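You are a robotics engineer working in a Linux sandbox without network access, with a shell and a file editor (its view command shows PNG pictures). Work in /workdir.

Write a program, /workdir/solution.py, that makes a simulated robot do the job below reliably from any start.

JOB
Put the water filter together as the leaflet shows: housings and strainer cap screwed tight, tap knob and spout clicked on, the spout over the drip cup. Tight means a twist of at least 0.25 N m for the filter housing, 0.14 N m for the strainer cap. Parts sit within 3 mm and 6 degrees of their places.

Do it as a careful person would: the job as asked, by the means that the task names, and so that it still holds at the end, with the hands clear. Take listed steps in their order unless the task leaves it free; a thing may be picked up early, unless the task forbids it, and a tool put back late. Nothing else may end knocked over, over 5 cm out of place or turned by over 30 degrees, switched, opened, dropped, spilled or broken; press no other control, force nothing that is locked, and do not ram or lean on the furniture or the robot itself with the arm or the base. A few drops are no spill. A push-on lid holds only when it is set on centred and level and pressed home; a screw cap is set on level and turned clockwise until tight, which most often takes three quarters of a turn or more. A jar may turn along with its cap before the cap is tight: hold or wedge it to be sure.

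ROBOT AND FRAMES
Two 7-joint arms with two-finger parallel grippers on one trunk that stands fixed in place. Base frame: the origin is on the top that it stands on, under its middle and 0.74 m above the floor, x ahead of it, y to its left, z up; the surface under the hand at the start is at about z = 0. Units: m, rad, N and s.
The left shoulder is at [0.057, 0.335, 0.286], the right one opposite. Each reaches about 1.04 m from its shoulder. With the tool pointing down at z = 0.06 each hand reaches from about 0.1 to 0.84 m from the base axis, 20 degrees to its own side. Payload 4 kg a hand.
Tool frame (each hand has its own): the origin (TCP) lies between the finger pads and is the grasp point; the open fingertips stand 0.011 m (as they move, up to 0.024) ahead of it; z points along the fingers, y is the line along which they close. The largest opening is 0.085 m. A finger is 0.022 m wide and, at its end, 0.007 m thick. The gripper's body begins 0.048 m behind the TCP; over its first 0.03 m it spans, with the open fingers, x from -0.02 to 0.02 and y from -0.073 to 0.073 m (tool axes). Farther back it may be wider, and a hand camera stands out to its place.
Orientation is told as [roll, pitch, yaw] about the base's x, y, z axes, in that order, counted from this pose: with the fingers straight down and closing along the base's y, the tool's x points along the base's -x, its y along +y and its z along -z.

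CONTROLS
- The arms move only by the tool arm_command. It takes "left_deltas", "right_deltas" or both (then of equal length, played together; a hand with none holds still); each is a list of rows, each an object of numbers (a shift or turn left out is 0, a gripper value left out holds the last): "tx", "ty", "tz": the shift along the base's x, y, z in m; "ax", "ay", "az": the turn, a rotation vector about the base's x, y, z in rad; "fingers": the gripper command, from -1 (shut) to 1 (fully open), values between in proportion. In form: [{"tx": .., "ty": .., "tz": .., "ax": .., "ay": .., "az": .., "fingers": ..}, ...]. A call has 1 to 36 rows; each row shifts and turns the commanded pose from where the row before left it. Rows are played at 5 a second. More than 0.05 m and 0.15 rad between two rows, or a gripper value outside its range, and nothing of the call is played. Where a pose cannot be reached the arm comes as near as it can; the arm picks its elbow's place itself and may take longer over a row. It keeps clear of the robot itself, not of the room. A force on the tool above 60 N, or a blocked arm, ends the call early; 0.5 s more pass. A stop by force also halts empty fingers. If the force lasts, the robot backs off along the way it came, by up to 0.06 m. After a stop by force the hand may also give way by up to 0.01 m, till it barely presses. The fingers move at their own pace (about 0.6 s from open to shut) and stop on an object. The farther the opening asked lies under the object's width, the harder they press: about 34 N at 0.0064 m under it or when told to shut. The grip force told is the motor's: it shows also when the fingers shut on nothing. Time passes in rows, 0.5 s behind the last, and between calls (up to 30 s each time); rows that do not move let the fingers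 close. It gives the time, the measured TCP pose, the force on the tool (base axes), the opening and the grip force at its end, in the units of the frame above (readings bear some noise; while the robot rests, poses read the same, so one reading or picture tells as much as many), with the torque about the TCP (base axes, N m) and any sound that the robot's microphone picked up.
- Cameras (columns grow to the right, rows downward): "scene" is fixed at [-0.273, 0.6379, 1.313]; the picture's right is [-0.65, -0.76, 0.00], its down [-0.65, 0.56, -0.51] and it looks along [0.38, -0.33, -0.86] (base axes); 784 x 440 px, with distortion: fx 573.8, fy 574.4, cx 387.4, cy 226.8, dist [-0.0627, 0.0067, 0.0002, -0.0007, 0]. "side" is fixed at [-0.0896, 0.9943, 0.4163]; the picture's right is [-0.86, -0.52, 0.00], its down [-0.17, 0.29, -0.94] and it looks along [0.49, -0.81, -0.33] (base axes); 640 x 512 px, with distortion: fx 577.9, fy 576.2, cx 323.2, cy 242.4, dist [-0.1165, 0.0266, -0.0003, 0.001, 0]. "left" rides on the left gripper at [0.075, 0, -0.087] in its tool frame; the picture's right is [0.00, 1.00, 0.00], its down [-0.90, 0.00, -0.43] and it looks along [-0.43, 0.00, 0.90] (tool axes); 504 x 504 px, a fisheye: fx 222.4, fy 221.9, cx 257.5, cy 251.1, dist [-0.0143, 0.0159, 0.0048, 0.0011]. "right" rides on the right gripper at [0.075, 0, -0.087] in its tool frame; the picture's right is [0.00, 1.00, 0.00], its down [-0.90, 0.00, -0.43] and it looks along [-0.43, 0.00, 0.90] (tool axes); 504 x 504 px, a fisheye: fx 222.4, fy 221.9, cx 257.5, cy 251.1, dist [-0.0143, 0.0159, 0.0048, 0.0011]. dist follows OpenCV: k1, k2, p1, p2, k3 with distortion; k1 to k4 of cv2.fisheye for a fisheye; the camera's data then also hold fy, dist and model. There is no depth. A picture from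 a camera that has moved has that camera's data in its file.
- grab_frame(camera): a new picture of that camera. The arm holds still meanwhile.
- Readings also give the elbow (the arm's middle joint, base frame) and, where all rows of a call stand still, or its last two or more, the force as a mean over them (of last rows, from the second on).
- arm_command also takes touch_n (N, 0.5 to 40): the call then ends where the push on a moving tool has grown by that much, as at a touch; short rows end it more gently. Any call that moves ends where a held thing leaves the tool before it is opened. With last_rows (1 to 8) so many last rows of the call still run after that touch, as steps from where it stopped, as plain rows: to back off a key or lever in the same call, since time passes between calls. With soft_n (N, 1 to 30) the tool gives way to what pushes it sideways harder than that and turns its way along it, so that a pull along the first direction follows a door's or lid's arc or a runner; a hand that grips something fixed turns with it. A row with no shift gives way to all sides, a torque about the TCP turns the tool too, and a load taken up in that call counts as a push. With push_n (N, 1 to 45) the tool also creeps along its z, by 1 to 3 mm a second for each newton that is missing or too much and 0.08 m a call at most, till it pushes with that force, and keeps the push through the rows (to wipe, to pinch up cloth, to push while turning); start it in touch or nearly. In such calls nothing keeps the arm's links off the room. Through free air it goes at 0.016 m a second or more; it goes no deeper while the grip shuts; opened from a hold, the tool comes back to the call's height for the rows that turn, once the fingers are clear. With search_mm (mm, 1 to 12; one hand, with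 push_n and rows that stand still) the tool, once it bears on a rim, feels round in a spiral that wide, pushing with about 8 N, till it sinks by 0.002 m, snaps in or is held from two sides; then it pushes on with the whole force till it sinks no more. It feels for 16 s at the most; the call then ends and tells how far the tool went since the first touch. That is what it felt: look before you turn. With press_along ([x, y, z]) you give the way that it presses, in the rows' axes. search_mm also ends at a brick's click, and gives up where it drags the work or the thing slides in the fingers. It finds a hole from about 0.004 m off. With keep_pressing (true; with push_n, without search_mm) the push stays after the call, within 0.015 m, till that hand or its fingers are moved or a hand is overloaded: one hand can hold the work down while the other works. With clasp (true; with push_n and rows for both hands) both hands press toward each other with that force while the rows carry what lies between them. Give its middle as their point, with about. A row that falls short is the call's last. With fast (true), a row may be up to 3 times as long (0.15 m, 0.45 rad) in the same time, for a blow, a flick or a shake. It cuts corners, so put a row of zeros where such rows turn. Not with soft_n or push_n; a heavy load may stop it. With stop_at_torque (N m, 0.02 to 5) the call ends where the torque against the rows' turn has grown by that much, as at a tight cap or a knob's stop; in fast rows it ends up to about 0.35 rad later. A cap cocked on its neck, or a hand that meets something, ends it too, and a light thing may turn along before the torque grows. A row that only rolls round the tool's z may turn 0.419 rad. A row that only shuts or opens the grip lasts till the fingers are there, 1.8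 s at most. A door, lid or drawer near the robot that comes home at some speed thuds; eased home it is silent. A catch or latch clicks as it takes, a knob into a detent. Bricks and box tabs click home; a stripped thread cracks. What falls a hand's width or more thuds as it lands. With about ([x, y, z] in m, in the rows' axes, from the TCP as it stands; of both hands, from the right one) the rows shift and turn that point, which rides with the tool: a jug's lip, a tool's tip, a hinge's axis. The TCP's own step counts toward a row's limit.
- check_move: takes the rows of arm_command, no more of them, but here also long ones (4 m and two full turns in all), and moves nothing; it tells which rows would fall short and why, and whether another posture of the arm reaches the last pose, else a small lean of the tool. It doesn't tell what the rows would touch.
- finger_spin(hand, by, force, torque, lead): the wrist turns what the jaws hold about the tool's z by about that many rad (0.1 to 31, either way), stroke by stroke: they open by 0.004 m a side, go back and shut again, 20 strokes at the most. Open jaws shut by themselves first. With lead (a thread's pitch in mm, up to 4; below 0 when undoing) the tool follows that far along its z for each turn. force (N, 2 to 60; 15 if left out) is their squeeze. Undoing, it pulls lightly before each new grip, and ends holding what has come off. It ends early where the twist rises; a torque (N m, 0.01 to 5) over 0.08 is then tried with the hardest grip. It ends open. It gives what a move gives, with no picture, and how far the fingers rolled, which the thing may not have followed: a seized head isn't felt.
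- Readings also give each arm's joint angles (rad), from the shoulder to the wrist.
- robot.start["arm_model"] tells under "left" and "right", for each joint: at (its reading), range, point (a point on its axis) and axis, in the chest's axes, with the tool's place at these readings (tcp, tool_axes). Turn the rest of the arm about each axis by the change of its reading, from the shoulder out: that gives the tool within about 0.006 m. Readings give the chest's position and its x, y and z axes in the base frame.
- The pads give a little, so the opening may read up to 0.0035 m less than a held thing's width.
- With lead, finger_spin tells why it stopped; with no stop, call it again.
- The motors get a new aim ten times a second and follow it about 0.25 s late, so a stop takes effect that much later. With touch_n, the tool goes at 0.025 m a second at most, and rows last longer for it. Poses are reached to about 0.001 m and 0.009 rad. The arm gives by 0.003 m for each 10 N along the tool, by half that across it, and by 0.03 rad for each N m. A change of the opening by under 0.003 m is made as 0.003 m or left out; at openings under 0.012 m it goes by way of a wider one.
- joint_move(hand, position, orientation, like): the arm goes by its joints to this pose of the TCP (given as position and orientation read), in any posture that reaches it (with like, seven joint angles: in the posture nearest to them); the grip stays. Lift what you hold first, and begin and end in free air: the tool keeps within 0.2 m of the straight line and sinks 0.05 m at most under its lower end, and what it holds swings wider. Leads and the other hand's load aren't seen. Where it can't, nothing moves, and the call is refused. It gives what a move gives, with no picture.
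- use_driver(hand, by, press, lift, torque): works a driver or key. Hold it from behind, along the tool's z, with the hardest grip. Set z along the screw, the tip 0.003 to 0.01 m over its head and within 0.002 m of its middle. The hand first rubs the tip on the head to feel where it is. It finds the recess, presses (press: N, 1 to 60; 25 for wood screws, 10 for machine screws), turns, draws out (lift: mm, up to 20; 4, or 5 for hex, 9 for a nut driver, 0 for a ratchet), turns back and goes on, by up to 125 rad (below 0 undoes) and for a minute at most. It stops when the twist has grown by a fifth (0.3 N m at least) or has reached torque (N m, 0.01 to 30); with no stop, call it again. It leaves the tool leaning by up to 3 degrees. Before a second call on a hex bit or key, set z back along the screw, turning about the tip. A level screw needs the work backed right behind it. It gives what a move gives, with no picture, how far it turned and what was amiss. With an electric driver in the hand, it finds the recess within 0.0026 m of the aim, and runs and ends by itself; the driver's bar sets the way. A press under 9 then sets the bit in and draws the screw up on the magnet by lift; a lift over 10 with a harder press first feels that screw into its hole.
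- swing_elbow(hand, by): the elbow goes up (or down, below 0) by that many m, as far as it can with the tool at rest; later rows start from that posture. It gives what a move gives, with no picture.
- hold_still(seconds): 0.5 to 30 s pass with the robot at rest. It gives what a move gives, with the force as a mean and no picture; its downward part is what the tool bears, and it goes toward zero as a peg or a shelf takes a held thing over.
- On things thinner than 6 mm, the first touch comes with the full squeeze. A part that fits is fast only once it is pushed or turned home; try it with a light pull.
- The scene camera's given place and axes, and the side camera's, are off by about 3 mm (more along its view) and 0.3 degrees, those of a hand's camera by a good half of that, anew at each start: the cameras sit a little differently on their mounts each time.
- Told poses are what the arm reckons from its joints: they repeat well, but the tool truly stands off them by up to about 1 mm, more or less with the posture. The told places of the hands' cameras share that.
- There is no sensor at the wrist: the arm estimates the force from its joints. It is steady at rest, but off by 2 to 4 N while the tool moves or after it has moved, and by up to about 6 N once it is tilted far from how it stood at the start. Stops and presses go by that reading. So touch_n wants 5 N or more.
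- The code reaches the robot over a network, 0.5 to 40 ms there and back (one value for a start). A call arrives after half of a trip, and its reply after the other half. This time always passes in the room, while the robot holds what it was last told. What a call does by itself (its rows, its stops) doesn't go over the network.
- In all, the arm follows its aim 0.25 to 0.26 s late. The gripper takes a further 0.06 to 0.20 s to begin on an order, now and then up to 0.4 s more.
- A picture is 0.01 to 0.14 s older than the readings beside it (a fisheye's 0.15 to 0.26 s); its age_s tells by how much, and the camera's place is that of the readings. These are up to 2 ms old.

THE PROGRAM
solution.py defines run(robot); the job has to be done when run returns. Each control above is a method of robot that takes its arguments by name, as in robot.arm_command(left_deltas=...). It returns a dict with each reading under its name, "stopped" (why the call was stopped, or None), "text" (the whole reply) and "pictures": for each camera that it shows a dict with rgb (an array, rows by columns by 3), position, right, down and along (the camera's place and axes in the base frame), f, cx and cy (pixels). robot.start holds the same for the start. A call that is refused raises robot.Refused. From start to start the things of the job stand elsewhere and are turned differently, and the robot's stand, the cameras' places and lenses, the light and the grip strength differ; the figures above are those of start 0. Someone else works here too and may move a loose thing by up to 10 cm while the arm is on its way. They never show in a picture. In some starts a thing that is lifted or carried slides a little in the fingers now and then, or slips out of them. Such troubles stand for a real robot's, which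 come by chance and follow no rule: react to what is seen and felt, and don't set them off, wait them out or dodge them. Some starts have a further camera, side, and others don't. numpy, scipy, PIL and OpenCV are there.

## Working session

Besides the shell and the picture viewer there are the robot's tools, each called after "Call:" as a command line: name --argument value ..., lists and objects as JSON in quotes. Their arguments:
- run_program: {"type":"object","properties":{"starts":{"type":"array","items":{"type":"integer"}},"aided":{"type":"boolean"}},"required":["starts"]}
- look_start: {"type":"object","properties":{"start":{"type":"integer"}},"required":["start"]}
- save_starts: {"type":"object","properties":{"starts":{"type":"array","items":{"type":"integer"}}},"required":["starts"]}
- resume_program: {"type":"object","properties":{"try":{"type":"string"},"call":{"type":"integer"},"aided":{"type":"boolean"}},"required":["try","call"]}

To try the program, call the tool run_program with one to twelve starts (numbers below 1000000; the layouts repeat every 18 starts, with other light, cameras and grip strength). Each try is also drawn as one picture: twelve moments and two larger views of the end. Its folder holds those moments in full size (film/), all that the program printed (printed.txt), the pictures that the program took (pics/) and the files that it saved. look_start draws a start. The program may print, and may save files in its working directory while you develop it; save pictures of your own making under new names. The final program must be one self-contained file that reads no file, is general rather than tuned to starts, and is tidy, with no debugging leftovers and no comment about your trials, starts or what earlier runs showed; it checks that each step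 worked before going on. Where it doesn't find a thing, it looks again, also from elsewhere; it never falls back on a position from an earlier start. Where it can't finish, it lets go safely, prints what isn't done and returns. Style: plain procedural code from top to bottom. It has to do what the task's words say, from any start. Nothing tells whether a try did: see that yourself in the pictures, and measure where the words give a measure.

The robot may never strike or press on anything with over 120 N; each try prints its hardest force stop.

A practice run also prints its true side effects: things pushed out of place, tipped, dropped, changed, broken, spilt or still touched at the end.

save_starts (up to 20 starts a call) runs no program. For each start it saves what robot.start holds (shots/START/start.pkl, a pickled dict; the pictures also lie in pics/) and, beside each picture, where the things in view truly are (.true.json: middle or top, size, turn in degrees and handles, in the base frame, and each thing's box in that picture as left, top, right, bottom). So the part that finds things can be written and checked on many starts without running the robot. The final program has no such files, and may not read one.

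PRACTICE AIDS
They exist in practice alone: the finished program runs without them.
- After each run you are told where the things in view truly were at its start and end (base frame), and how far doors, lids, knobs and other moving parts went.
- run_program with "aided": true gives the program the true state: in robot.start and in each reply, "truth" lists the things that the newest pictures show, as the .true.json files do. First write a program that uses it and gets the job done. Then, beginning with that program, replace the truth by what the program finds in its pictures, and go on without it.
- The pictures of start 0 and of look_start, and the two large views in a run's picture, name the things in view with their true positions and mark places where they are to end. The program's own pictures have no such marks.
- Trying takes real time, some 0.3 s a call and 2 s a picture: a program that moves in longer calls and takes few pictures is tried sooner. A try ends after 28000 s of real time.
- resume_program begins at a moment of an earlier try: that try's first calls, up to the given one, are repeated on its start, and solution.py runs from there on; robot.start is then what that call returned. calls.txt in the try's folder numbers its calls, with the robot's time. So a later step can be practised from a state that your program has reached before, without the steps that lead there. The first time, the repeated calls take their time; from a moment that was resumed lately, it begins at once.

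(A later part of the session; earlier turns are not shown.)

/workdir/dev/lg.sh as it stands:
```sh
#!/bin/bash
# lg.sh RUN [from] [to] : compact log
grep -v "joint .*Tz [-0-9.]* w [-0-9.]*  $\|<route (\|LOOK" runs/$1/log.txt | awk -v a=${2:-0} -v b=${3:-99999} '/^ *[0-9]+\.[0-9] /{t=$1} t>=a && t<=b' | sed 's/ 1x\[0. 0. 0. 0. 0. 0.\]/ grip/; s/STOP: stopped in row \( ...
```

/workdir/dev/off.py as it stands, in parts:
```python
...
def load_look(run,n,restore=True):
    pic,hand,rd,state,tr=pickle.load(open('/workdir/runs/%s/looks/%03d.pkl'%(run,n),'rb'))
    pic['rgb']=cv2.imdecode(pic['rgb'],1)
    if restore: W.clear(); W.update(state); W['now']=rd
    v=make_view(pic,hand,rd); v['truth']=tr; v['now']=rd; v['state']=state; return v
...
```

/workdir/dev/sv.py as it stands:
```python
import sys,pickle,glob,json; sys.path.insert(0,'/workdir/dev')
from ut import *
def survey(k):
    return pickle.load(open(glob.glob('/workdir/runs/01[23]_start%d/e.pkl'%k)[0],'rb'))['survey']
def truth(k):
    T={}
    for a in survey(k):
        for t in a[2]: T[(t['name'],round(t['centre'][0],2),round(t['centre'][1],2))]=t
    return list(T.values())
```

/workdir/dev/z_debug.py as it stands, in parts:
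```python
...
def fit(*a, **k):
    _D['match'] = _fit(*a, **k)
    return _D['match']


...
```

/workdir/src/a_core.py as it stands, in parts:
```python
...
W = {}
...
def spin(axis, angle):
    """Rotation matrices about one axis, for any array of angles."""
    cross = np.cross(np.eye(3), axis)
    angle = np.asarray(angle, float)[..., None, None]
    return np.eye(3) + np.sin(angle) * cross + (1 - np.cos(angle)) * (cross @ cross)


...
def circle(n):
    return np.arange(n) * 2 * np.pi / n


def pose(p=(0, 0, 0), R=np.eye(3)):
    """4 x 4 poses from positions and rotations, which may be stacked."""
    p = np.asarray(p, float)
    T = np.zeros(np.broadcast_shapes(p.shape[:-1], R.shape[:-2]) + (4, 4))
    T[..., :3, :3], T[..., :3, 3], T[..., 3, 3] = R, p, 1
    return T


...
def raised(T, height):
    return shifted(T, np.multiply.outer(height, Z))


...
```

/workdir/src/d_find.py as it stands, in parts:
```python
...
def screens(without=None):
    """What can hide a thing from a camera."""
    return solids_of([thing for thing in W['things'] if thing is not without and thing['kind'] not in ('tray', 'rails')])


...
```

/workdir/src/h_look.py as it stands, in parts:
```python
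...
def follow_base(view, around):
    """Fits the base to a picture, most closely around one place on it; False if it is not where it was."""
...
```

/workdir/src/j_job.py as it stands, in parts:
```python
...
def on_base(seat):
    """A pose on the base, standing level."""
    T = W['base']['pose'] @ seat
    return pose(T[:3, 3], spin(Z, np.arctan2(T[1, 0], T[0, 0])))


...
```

```bash
cd /workdir; grep -n "LOOK" runs/019_start0/log.txt | sed -n 18,28p; cat dev/ov.py; cat > dev/t15.py <<'EOF'
__name__='x'; exec(open('/workdir/dev/off.py').read())
np.set_printoptions(precision=1,suppress=True,linewidth=200)
import re
for run in sys.argv[1:]:
    L=open('/workdir/runs/%s/log.txt'%run).read().split('\n'); last=None
    for l in L:
        m=re.search(r'LOOK (\d+)',l)
        if m: last=int(m.group(1))
        if '<sits' in l and 'ring@' in l:
            v=load_look(run,last); thing=[t for t in W['things'] if t['kind']=='ring' and 'seat' in t]
            c=np.array([float(x) for x in re.search(r'ring@\[([^\]]*)\]',l).group(1).split()])/1000
            thing=min(thing,key=lambda t:np.linalg.norm(t['pose'][:3,3]-c))
            follow_base(v,thing['pose'][:3,3]); T=on_base(thing['seat'])
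            options = [T] + [raised(T, .008) @ pose(R=spin(Z, yaw) @ spin(X, .27)) for yaw in circle(6)]
            s=''
            for o in options:
                o=dict(thing,pose=o); m=fit(o,[v],(.002,.002,.0005,.05,.05,.005),screens(thing))
                s+=' [%.2f z%.1f t%.0f]'%(m,1000*(o['pose'][2,3]-T[2,3]),np.degrees(np.arccos(o['pose'][2,2])))
            print(run,last,l.split()[2],s)
EOF
python dev/t15.py 019_start0 019_start2 019_start5 019_start8 019_start12 019_start15 018_start0 018_start3 018_start5 018_start12
```

```text
101: 156.5   #68 LOOK 17 r
106: 161.4   #72 LOOK 18 r
119: 171.3   #81 LOOK 19 r
126: 175.5   #85 LOOK 20 r
136: 189.1    #95 LOOK 21 r
144: 195.6   #99 LOOK 22 r
154: 209.1    #109 LOOK 23 r
162: 219.3   #113 LOOK 24 r
165: 222.9   #116 LOOK 25 r
168: 229.0   #119 LOOK 26 r
173: 236.2    #123 LOOK 27 r
# ov.py RUN:n[:zoom:u:v] ... : crops of looks
__name__='x'; exec(open('/workdir/dev/off.py').read())
ims=[]
for a in sys.argv[1:]:
    a=a.split(':'); v=load_look(a[0],int(a[1])); z,u0,v0=[float(x) for x in a[2:]+['2','257','230'][len(a)-2:]]
    im=rgb_of(v,False); im=cv2.warpAffine(im,np.array([[z,0,200-z*u0],[0,z,200-z*v0]]),(400,400),flags=cv2.INTER_CUBIC); cv2.putText(im,a[0][4:]+':'+a[1],(2,14),0,.5,(255,255,0)); ims.append(im)
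save('/workdir/dev/a.png',grid(ims,min(4,len(ims))))
019_start0 19 False  [0.62 z0.0 t0] [0.57 z7.9 t12] [0.63 z7.9 t13] [0.58 z8.0 t14] [0.47 z7.9 t16] [0.42 z8.0 t16] [0.55 z8.0 t14]
019_start0 21 False  [0.65 z-0.0 t0] [0.66 z8.0 t13] [0.61 z8.0 t12] [0.55 z8.0 t15] [0.39 z7.9 t15] [0.54 z7.9 t16] [0.64 z8.0 t13]
019_start0 23 False  [0.65 z0.0 t0] [0.66 z8.0 t13] [0.63 z8.0 t11] [0.55 z8.0 t15] [0.38 z7.9 t15] [0.54 z8.0 t16] [0.64 z8.0 t13]
019_start0 53 True  [0.74 z0.1 t2] [0.65 z8.1 t12] [0.67 z8.0 t12] [0.69 z8.0 t12] [0.62 z8.0 t14] [0.61 z7.9 t16] [0.61 z8.0 t15]
019_start0 58 True  [0.76 z-0.0 t1] [0.62 z7.9 t12] [0.59 z8.0 t14] [0.50 z7.9 t16] [0.51 z7.9 t17] [0.59 z7.9 t14] [0.59 z7.8 t12]
019_start2 19 True  [0.69 z-0.0 t1] [0.58 z7.9 t13] [0.58 z8.0 t12] [0.52 z8.0 t15] [0.37 z7.9 t15] [0.51 z7.9 t17] [0.61 z7.9 t13]
019_start2 24 True  [0.73 z-0.0 t0] [0.60 z7.9 t13] [0.63 z8.0 t13] [0.54 z8.0 t15] [0.41 z7.9 t16] [0.56 z8.0 t16] [0.62 z7.9 t13]
019_start2 32 True  [0.70 z-0.0 t0] [0.55 z7.8 t12] [0.56 z7.9 t13] [0.54 z8.0 t16] [0.48 z8.0 t16] [0.57 z8.0 t16] [0.58 z7.9 t13]
019_start5 19 True  [0.66 z-0.0 t0] [0.56 z7.9 t13] [0.61 z7.9 t13] [0.55 z8.0 t15] [0.38 z8.0 t16] [0.53 z8.0 t16] [0.62 z8.0 t13]
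019_start5 24 False  [0.50 z0.1 t1] [0.66 z8.2 t12] [0.64 z8.0 t12] [0.60 z8.0 t12] [0.72 z8.2 t14] [0.81 z8.0 t16] [0.84 z8.1 t15]
019_start5 26 True  [0.69 z-0.0 t1] [0.61 z7.9 t13] [0.63 z8.0 t13] [0.52 z8.0 t16] [0.38 z7.9 t16] [0.48 z8.0 t16] [0.62 z7.9 t13]
019_start5 31 True  [0.66 z-0.0 t0] [0.54 z7.9 t12] [0.57 z8.0 t13] [0.51 z8.0 t16] [0.54 z7.9 t16] [0.53 z8.0 t16] [0.56 z7.8 t13]
019_start8 19 True  [0.71 z-0.0 t0] [0.66 z7.9 t13] [0.66 z7.9 t12] [0.57 z8.0 t14] [0.42 z7.9 t16] [0.52 z7.9 t16] [0.59 z8.0 t14]
019_start8 24 True  [0.68 z-0.0 t0] [0.58 z8.0 t13] [0.59 z7.9 t12] [0.66 z7.9 t12] [0.60 z8.0 t14] [0.50 z7.9 t16] [0.45 z7.9 t16]
019_start8 32 True  [0.70 z-0.1 t0] [0.56 z7.9 t13] [0.59 z7.9 t14] [0.45 z8.0 t17] [0.43 z8.0 t16] [0.51 z8.0 t15] [0.57 z8.0 t12]
019_start12 36 True  [0.73 z-0.0 t0] [0.51 z8.0 t15] [0.47 z7.9 t16] [0.51 z7.9 t16] [0.61 z7.9 t13] [0.66 z7.8 t12] [0.59 z8.0 t12]
019_start12 55 False  [0.50 z0.1 t3] [0.42 z8.0 t13] [0.38 z8.0 t13] [0.36 z8.0 t15] [0.53 z8.0 t15] [0.72 z8.0 t16] [0.63 z7.9 t15]
019_start12 57 True  [0.69 z-0.0 t1] [0.61 z7.9 t13] [0.58 z8.0 t12] [0.51 z8.0 t15] [0.39 z7.9 t16] [0.49 z8.0 t16] [0.54 z7.9 t13]
019_start12 62 False  [0.50 z0.1 t1] [0.55 z7.9 t12] [0.54 z8.1 t14] [0.79 z8.1 t17] [0.80 z8.0 t16] [0.76 z8.2 t15] [0.60 z7.9 t13]
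019_start12 64 False  [0.59 z-0.0 t0] [0.61 z7.9 t13] [0.50 z8.0 t14] [0.50 z8.0 t17] [0.47 z8.0 t16] [0.57 z8.1 t15] [0.57 z8.0 t13]
019_start12 66 True  [0.60 z-0.0 t0] [0.55 z7.9 t13] [0.56 z8.0 t14] [0.52 z8.0 t16] [0.47 z8.0 t16] [0.59 z8.1 t15] [0.54 z8.0 t13]
019_start15 19 False  [0.60 z-0.0 t0] [0.60 z8.0 t13] [0.52 z8.0 t13] [0.42 z8.0 t16] [0.38 z7.9 t16] [0.53 z7.9 t16] [0.58 z7.9 t13]
019_start15 21 True  [0.62 z-0.0 t0] [0.57 z8.0 t12] [0.54 z8.0 t13] [0.45 z8.0 t15] [0.46 z7.9 t16] [0.55 z7.9 t16] [0.58 z7.9 t13]
019_start15 31 True  [0.69 z0.0 t0] [0.64 z7.9 t12] [0.60 z8.0 t13] [0.49 z7.9 t16] [0.41 z8.0 t16] [0.56 z8.0 t14] [0.66 z7.9 t12]
019_start15 36 False  [0.55 z0.2 t3] [0.50 z8.0 t12] [0.75 z8.0 t14] [0.69 z8.0 t14] [0.52 z8.0 t14] [0.42 z8.0 t15] [0.47 z8.1 t13]
019_start15 38 True  [0.62 z-0.0 t0] [0.56 z7.9 t14] [0.47 z8.0 t16] [0.37 z7.9 t16] [0.45 z8.0 t16] [0.58 z8.0 t13] [0.56 z7.9 t13]Traceback (most recent call last):
  File "/workdir/dev/t15.py", line 12, in <module>
    thing=min(thing,key=lambda t:np.linalg.norm(t['pose'][:3,3]-c))
ValueError: min() iterable argument is empty
```

```bash
cd /workdir; python dev/ov.py 019_start0:19:4:257:205 019_start0:21:4:257:205 019_start5:24:4:257:205 019_start12:55:4:257:205 019_start12:62:4:257:205 019_start12:64:4:257:205 019_start15:36:4:257:205 019_start0:53:4:257:205
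```

```text
(no output)
```

View /workdir/dev/a.png

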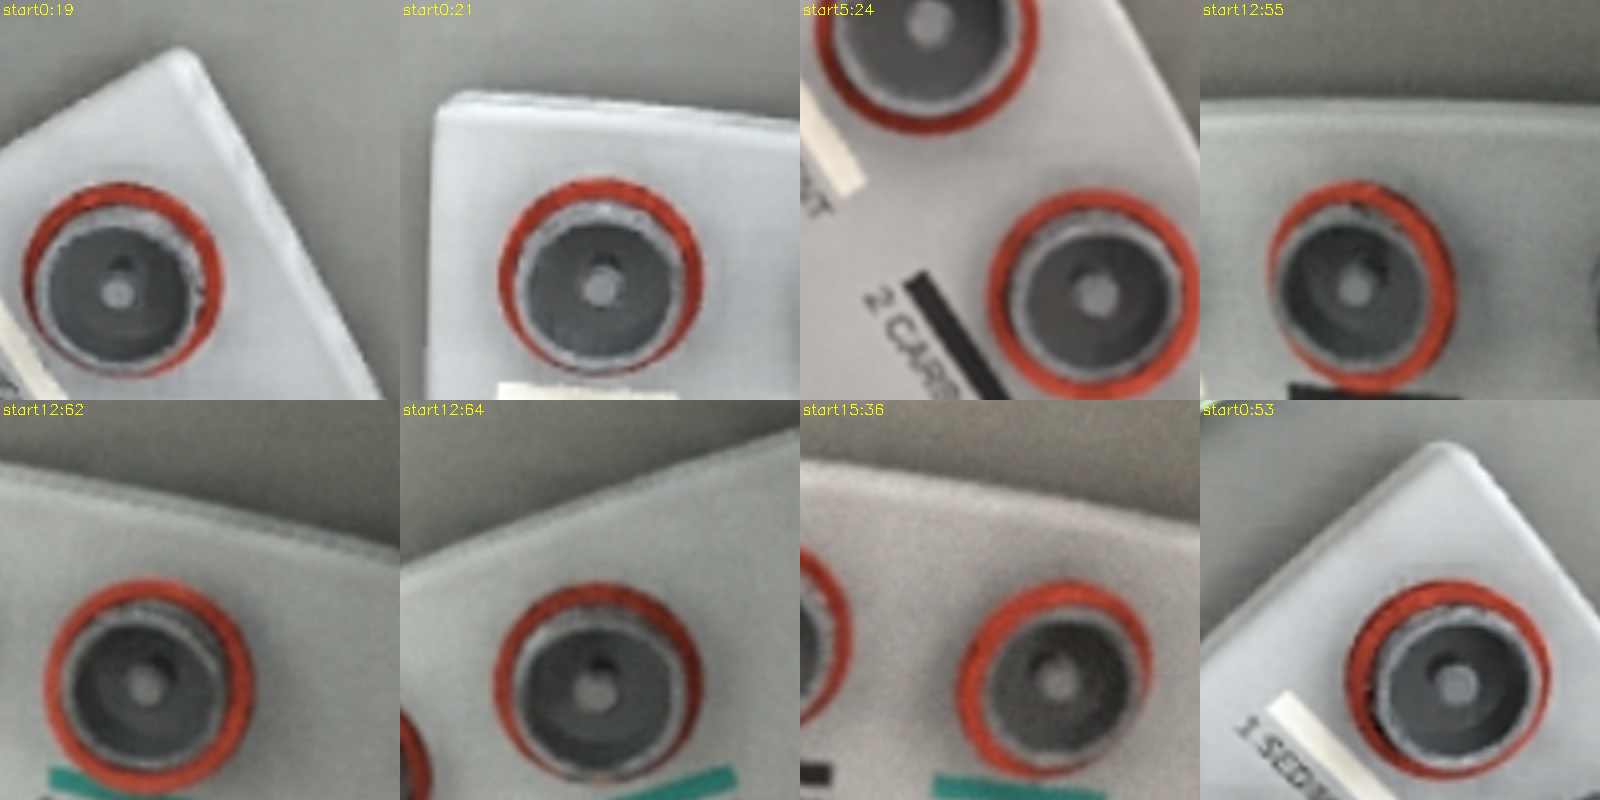

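```bash
cd /workdir; grep -n "fit_part" runs/019_start2/log.txt | grep ">" ; dev/lg.sh 019_start2 1300 1700 | grep -v "^ *[a-z]*@" | sed -n '/>fit_part spou/,$p' | head -90
```

```text
64:  81.5 >fit_part ring <[-120.    34.    38.5] 0deg>
120: 166.1 >fit_part ring <[-40.   34.   38.5] 0deg>
164: 205.9 >fit_part ring <[40.  34.  38.5] 0deg>
224: 282.0 >fit_part sediment cartridge <[-120.    34.    83.5] 0deg>
263: 314.7 >fit_part carbon cartridge <[-40.   34.   83.5] 0deg>
490: 568.7 >fit_part mineral cartridge <[40.  34.  83.5] 0deg>
532: 608.0 >fit_part housing <[-120.   34.  103.] 0deg>
626: 765.2 >fit_part housing <[-40.  34. 103.] 0deg>
725: 932.9 >fit_part housing <[ 40.  34. 103.] 0deg>
906:1247.9 >fit_part strainer <[-120.  -50.   52.] 0deg>
948:1289.3 >fit_part cap <[-120.  -50.   64.] 0deg>
1065:1459.2 >fit_part knob <[ 40. -50.  51.] 0deg>
1110:1509.4 >fit_part cup <[130. -38.  48.] 0deg>
1327:1756.6 >fit_part spout <[130.   42.   37.5] 0deg>
```

```bash
cd /workdir; dev/lg.sh 019_start8 600 950 | sed -n '/>fit_part hous <\[ *40/,$p' | head -60; echo; grep -n ">fit_part\|>find_\|>survey\|>put_aside\|>screw\|<screw" runs/019_start12/log.txt
```

```text
3:   3.0 >survey
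65:  75.8 >fit_part ring <[-120.    34.    38.5] 0deg>
97: 138.7  >put_aside ring right
99: 139.4   >survey
215: 279.4 >fit_part ring <[-40.   34.   38.5] 0deg>
240: 305.7  >put_aside ring right
242: 306.5   >survey
365: 441.1 >fit_part ring <[40.  34.  38.5] 0deg>
444: 519.1 >fit_part sediment cartridge <[-120.    34.    83.5] 0deg>
483: 551.2 >fit_part carbon cartridge <[-40.   34.   83.5] 0deg>
541: 629.1 >fit_part mineral cartridge <[40.  34.  83.5] 0deg>
580: 661.0 >fit_part housing <[-120.   34.  103.] 0deg>
611: 694.0  >put_aside hous left
694: 733.0  >put_aside hous left
696: 734.2   >survey
811: 868.2 >screw hous
858: 978.1 <screw False  
859: 978.1 >screw hous
865: 980.7  >find_base_again left
905:1060.7 <screw False  
906:1060.7 >screw hous
928:1082.4 <screw True  
929:1082.4 >fit_part housing <[-40.  34. 103.] 0deg>
975:1137.4 >screw hous
1031:1278.5 <screw False  
1032:1278.5 >screw hous
1054:1298.5 <screw True  
1055:1298.5 >fit_part housing <[ 40.  34. 103.] 0deg>
1141:1393.8 >screw hous
1196:1516.2 <screw True  
1197:1516.2 >fit_part strainer <[-120.  -50.   52.] 0deg>
1222:1544.0  >put_aside stra right
1224:1544.8   >survey
1327:1663.9 >fit_part cap <[-120.  -50.   64.] 0deg>
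1371:1707.5 >screw cap
1458:1886.5 <screw False  
1459:1886.5 >screw cap
```

```bash
cd /workdir; dev/lg.sh 019_start2 1756 1850 | grep -v "^ *[a-z]*@" | head -70; echo ------; dev/lg.sh 019_start2 314 450 | grep -v "^ *[a-z]*@" | head -70
```

```text
1756.6 <follow_base True base@[ 361. -143. 29.] err [-0.3 -0. 0.3] tilt 0.0/0 yaw -88.7/-89.0 m0.72 
1756.6 <sits True cup@[ 326. -274. 48.] err [-0.4 1.2 0.3] tilt 0.0/0 m0.87 
1756.6 <fit_part cup [cpu 11.0]
1756.6 >fit_part spout <[130. 42. 37.5] 0deg>
1756.6 <plan_move (0.3194,right,<[ 435.1 -528.5 116. ] 2deg>,0.01,None) 
1756.6 >pick spou right <[ 435.1 -528.5 116. ] 2deg> 0.01
1767.3 #952 r grip -> [ 433.3 -528.8 173.8] F [-2.3 -1. 0.2] Tz 0.10 w 34.0 
1768.3 <follow_parts None spou@[ 399. -531. 70.] err [-4.3 -0.8 -0.6] tilt 2.0/2 m0.41 
1769.3 #955 r 2x[-0.9 -2.5 -7.9 0.1 0. -2.3] -> [ 432.5 -531.7 166.2] F [-1.5 -1.8 0.2] Tz 0.16 w 34.0 
1772.0 #956 r 11x[ 1.7 0.4 -50.2 -0.4 0. -0.1] {'touch_n': 7} -> [ 434.2 -531.3 115.5] F [-0.8 -1. 1.1] Tz 0.24 w 34.0 
1773.2 #957 r grip -> [ 434.3 -530.8 115.6] F [-0.8 0.3 1.6] Tz 0.24 w 9.9 
1774.7 #958 r 5x[-0.1 -0.5 24.9 -0.3 0. -0.1] {'touch_n': 12} -> [ 434.9 -531.8 141. ] F [-2.4 -0.9 -0.9] Tz -0.01 w 9.9 
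1776.6 #959 r 7x[ -0.7 0.5 121.1 0.4 -0. 0.4] -> [ 434.2 -531.1 261.3] F [-3.4 -1.9 0.3] Tz -0.05 w 9.9 
1776.6 <pick True 
1776.6 >put spou right <[ 405.6 -272. 37.8] 0deg> <[130. 42. 37.5] 0deg>
1778.6 #960 joint r -> [ 439.1 -367.8 262.6] F [-0.8 -1.2 0.9] Tz 0.04 w 0.0 STOP: stopped (right hand): the held thing left the tool; the commanded pose is now the measured one HEARD thud
1778.6 <put False 
1778.6 >put_aside spou right
1779.3 #961 r grip -> [ 439.1 -369.1 262.4] F [-0.3 -0.2 1.2] Tz 0.08 w 0.0 
1779.3 >survey
1808.7 #980 l grip -> [316.4 328.7 651.3] F [-2.9 1.6 -3.6] Tz -0.11 w 0.0 
1843.4 <survey None 
 table [ -95. -815. 720. 475.] [cpu 10.7]
1843.4 <put_aside None [cpu 10.7]
1843.4 <plan_move None 
1843.4 >survey
------
 314.7 <follow_base True base@[ 341. -140. 30.] err [-1. 0.4 0.5] tilt 0.1/0 yaw -90.2/-90.0 m0.83 
 314.7 <sits True sedi@[376. -20. 84.] err [-0.5 -0.7 -0.1] tilt 0.1/0 m0.68 
 314.7 <fit_part sedi [cpu 1.1]
 314.7 >fit_part carbon cartridge <[-40. 34. 83.5] 0deg>
 314.7 <plan_move (0.533,right,<[ 261.6 -504.1 98. ] 10deg>,0.034,None) 
 314.7 >pick carb right <[ 261.6 -504.1 98. ] 10deg> 0.034
 324.2 #179 r grip -> [ 267.9 -509.4 173.8] F [ 0. -0.6 0. ] Tz -0.02 w 45.5 
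 325.2 <follow_parts None carb@[ 262. -503. 52.] err [ 1.2 -1.1 -0.4] tilt 0.0/0 m0.87 
 327.0 #182 r 6x[ 2.6 -0.5 -26.5 -0.2 0.1 -0.3] -> [ 270.6 -510.2 147.5] F [-1. -0.4 -0.2] Tz 0.04 w 45.5 
 329.7 #183 r 11x[ -6.7 5.8 -49.5 0.2 -0.1 0.3] {'touch_n': 7} -> [ 263.5 -504.6 97.2] F [-1.3 -2.4 -0.3] Tz -0.16 w 45.5 
 330.8 #184 r grip -> [ 264.2 -504.5 98.2] F [-0.2 -2.1 1. ] Tz -0.16 w 32.7 
 332.3 #185 r 5x[-0.7 -0.1 24. 0.1 0.1 -0. ] {'touch_n': 12} -> [ 263. -504.6 121.9] F [-2.4 -1.5 -2.3] Tz -0.21 w 32.7 
 334.5 #186 r 7x[ 0.5 0. 121.2 0.1 -0.1 -0. ] -> [ 264.1 -504.6 243.4] F [-1.3 -1.8 -1.5] Tz -0.16 w 23.8 STOP7 the held thing left the tool; the commanded pose is now the measured one HEARD
 334.5 <pick True 
 334.5 >put carb right <[375.3 -99.7 84. ] 0deg> <[-40. 34. 83.5] 0deg>
 334.5 <put False 
 334.5 >put_aside carb right
 335.3 #187 r grip -> [ 264.1 -504.6 243.1] F [-1.2 -1.8 -1.5] Tz -0.16 w 23.8 
 335.3 >survey
 336.2 #188 r grip -> [ 264.1 -504.6 243. ] F [-1.3 -1.7 -1.5] Tz -0.16 w 0.0 
 365.8 #207 l grip -> [316.5 328.2 650.4] F [-0.9 2.2 -1.4] Tz -0.08 w 0.0 
 400.4 <survey None 
 table [ -95. -815. 720. 475.] [cpu 3.7]
 400.4 <put_aside None [cpu 3.7]
 400.4 <plan_move (4.207,right,<[ 341.8 -573.5 35.7] 35deg>,0.034,None) [cpu 2.5]
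 400.4 >pick carb right <[ 341.8 -573.5 35.7] 35deg> 0.034
 417.1 #229 r grip -> [ 361.9 -593.7 169.5] F [-1.3 -2. -1.6] Tz -0.26 w 44.9 
 418.1 <follow_parts None carb@[ 303. -535. 21.] err [ 1.3 -1.7 -0.1] tilt 89.8/90 m0.87 
 422.5 #232 r 19x[ 0.5 0.2 -92.4 0.1 -0.1 0.1] {'touch_n': 7} -> [ 361.9 -593.4 76.9] F [-1.9 -1.2 -1.1] Tz -0.17 w 44.9 
 423.6 <follow_parts None carb@[ 304. -535. 22.] err [ 1.6 -2. 0.8] tilt 89.5/90 m0.82 
 424.9 #235 r 4x[ 0. 0. 97.1 0. 0. 0. ] -> [ 361.8 -593.7 174.5] F [-2.9 -0.9 -3.3] Tz -0.30 w 44.9 
 424.9 <pick False 
 424.9 <plan_move (4.823,right,<[ 345.6 -573.6 35.1] 44deg>,0.034,None) [cpu 2.4]
 424.9 >pick carb right <[ 345.6 -573.6 35.1] 44deg> 0.034
 429.4 #237 r grip -> [ 374.4 -593.3 166.7] F [-1.8 -1.9 -1.7] Tz -0.33 w 44.9 
 430.4 <follow_parts None carb@[ 304. -535. 22.] err [ 2.4 -2.3 1. ] tilt 89.3/90 m0.87 
 435.0 #240 r 20x[ 0.6 -0.2 -95.4 0. -0.1 0.1] {'touch_n': 7} -> [ 374.2 -593.1 70.5] F [-1.9 -2.8 -2.2] Tz -0.36 w 44.9 
 436.0 <follow_parts None carb@[ 305. -536. 22.] err [ 3.3 -3.3 1.2] tilt 89.2/90 m0.80 
 436.8 #243 r 1x[ 1.6 -1.1 0.8 -0. -0.1 0.2] -> [ 376.3 -594.8 71.4] F [-2.1 -2.4 -2.4] Tz -0.38 w 44.9 
 439.5 #244 r 11x[-29. 20.1 -35.6 -0. -0.1 0.2] {'touch_n': 7} -> [ 347.3 -574.3 36.8] F [-2.8 -2. -3.5] Tz -0.31 w 44.9 
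 440.4 #245 r grip -> [ 347.7 -574.5 37.3] F [-1.7 -2. -2.3] Tz -0.29 w 32.7 
 441.5 #246 r 5x[-0.4 0.2 24.5 0. 0. 0. ] {'touch_n': 12} -> [ 347.8 -574.7 55.4] F [-3. -0.9 -3.2] Tz -0.40 w 21.5 STOP4 the held thing left the tool; the commanded pose is now the measured
 442.4 #247 r 2x[-0.5 0.4 6.4 0.1 0.1 -0.1] {'touch_n': 12} -> [ 347.5 -574.7 62.3] F [-3.2 -1.6 -2.2] Tz -0.47 w 24.8 
 444.2 #248 r 6x[ -0.2 0.4 119.9 0.1 0.1 -0.1] -> [ 347. -573.6 181.7] F [-1.6 -1.8 -4. ] Tz -0.26 w 24.8 
 444.2 <pick True 
 444.2 >put carb right <[375.9 -99.3 83.6] 0deg> <[-40. 34. 83.5] 0deg>
 444.2 <put False 
 444.2 >put_aside carb right
 444.9 #249 r grip -> [ 347.2 -573.5 182. ] F [-1.6 -2. -4.2] Tz -0.30 w 24.8 
 444.9 >survey
 446.0 #250 r grip -> [ 347.2 -573.5 181.9] F [-1.5 -2. -4.1] Tz -0.29 w 0.0 
```

```bash
cd /workdir; grep -n ">fit_part\|>find_\|>survey\|>put_aside\|>screw\|<screw\|<plan_move" runs/019_start8/log.txt | tail -22; dev/lg.sh 019_start12 75 140 | head -40
```

```text
309: 375.4  <plan_move (0.2999,left,<[603.6 309.3  99.2] 0deg>,0.034,None)  
351: 414.5 >fit_part housing <[-120.   34.  103.] 0deg>
352: 414.5  <plan_move (1.438,left,<[445.7 431.7  41.4] 34deg>,0.054,None)  
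353: 414.5  <plan_move (1.694,right,<[376.1 288.1  42.7] 37deg>,0.054,None)  
354: 414.5  <plan_move None  [cpu 3.5]
363: 427.2   >find_again hous left
377: 447.0  <plan_move (1.602,left,<[445.6 434.9  40.5] 36deg>,0.054,None)  
378: 447.0  <plan_move None  [cpu 3.6]
379: 447.0  <plan_move (1.747,right,<[374.5 339.4  43. ] 40deg>,0.054,None)  
423: 496.3 >screw hous
470: 614.9 <screw True  
471: 614.9 >fit_part housing <[-40.  34. 103.] 0deg>
472: 614.9  <plan_move None  [cpu 4.0]
473: 614.9  <plan_move (1.801,right,<[371.9 337.4  42.5] 40deg>,0.054,None)  
520: 672.1 >screw hous
567: 786.9 <screw True  
568: 786.9 >fit_part housing <[ 40.  34. 103.] 0deg>
569: 786.9  <plan_move None  [cpu 3.9]
570: 786.9  >survey
631: 856.7  <plan_move None  [cpu 3.9]
632: 856.7  >survey
691: 931.9  <plan_move None  [cpu 3.8]
 75.8 <survey None 
 leaf@[ 497.7 -137.1 0.4] tilt 0 m0.45
 base@[ 343. -139. 29.] err [0.9 0.8 0.5] tilt 0.0/0 yaw -90.2/-90.0 m0.68
 tray@[342.4 190.6 -0.2] tilt 0 m0.53
 tray@[ 313.2 -506.6 -0.1] tilt 0 m0.46
 carb@[ 457. -298. 48.] err [ 0.3 0.5 -0.5] tilt 0.0/0 m0.86
 mine@[428. 112. 52.] err [ 1.7 0.5 -0.5] tilt 0.0/0 m0.79
 knob@[ 353. -514. 15.] err [-0. 0.2 -0.1] tilt 0.0/0 m0.85
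 ring@[251. 173. 15.] err [ 1.5 1.4 -0.5] tilt 0.0/0 m0.86
 ring@[252. 262. 15.] err [ 1.9 2. -0.5] tilt 0.0/0 m0.82
 ring@[ 213. -468. 14.] err [-0.8 1. -0.6] tilt 0.0/0 m0.73
 spou@[ 384. -554. 70.] err [-1.2 1.1 -0.6] tilt 2.0/2 m0.46
 cap@[116. 47. 15.] err [ 0.5 1.6 -0. ] tilt 0.0/0 m0.79
 cup@[ 404. -435. 16.] err [-0.5 0.3 -0.1] tilt 0.0/0 m0.72
 sedi@[323. 173. 52.] err [ 2.1 1.4 -0.5] tilt 0.0/0 m0.69
 hous@[167. -55. 28.] err [0.8 1.6 0.6] tilt 90.0/90 m0.72
 hous@[ 173. -297. 27.] err [-0. 1. 0.3] tilt 89.9/90 m0.68
 hous@[564. 169. 28.] err [2.1 0.3 1.1] tilt 89.9/90 m0.52
 stra@[ 88. 105. 16.] err [ 1.3 1.1 -0. ] tilt 0.0/0 m0.60
 table [ -95. -815. 720. 480.] [cpu 15.8]
 75.8 >fit_part ring <[-120. 34. 38.5] 0deg>
 75.8 <plan_move (1.71,right,<[246.3 200.9 35.5] 8deg>,0.007,None) 
 75.8 <plan_move (1.695,right,<[256.5 234.4 35.5] 8deg>,0.007,None) 
 75.8 <plan_move (2.079,right,<[ 219.5 -498.3 34.8] 16deg>,0.007,None) 
 75.8 >calibrate_hand right
 114.5 <calibrate_hand None True [ 0.6 -0.9 1.5] [ 1.1 -1.5 -1. ] 
 114.5 >pick ring right <[256.5 234.4 35.5] 8deg> 0.007
 125.0 #52 r grip -> [257.6 227.8 173.5] F [ 0.4 -1.5 0.2] Tz -0.11 w 14.8 
 126.0 <follow_parts None ring@[249. 260. 14.] err [-0.7 0.4 -0.5] tilt 0.0/0 m0.87 
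 130.2 #55 r 18x[ -2.3 -1.9 -88.4 -0.1 -0. 0.1] {'touch_n': 7} -> [255.9 226.1 85.7] F [ 0.6 -1.2 0.5] Tz 0.10 w 14.8 
 131.2 <follow_parts None ring@[249. 260. 15.] err [-1. -0.1 -0.5] tilt 0.0/0 m0.86 
 131.9 #58 r 1x[-2.8 -0.8 -0.7 -0.1 -0. -2.7] -> [253.4 224.8 84.8] F [ 1. -1.8 0.7] Tz 0.01 w 14.8 
 134.4 #59 r 10x[ -1.1 7.4 -49.3 0.2 0.2 -0.5] {'touch_n': 7} -> [251.9 231.5 35.7] F [1.5 0.1 0.7] Tz 0.07 w 14.8 
 135.3 #60 r grip -> [252. 231.4 35.6] F [ 1.5 -0.1 0.6] Tz 0.08 w 7.6 
 137.1 #61 r 6x[-0.1 0.1 25.1 0.1 0. -0. ] {'touch_n': 12} -> [252. 232.1 60.9] F [ 1.9 -0.4 -1.3] Tz 0.13 w 7.6 
 138.7 #62 r 6x[ -0.1 -0.6 112.8 0. 0. 0. ] -> [252. 231.6 173.5] F [ 0.6 -1. 0.5] Tz -0.16 w 0.0 STOP6 the held thing left the tool; the commanded pose is now the measured one 
 138.7 <pick True 
 138.7 >put ring right <[377.4 -19.3 39. ] 0deg> <[-120. 34. 38.5] 0deg>
 138.7 <put False 
 138.7 >put_aside ring right
```

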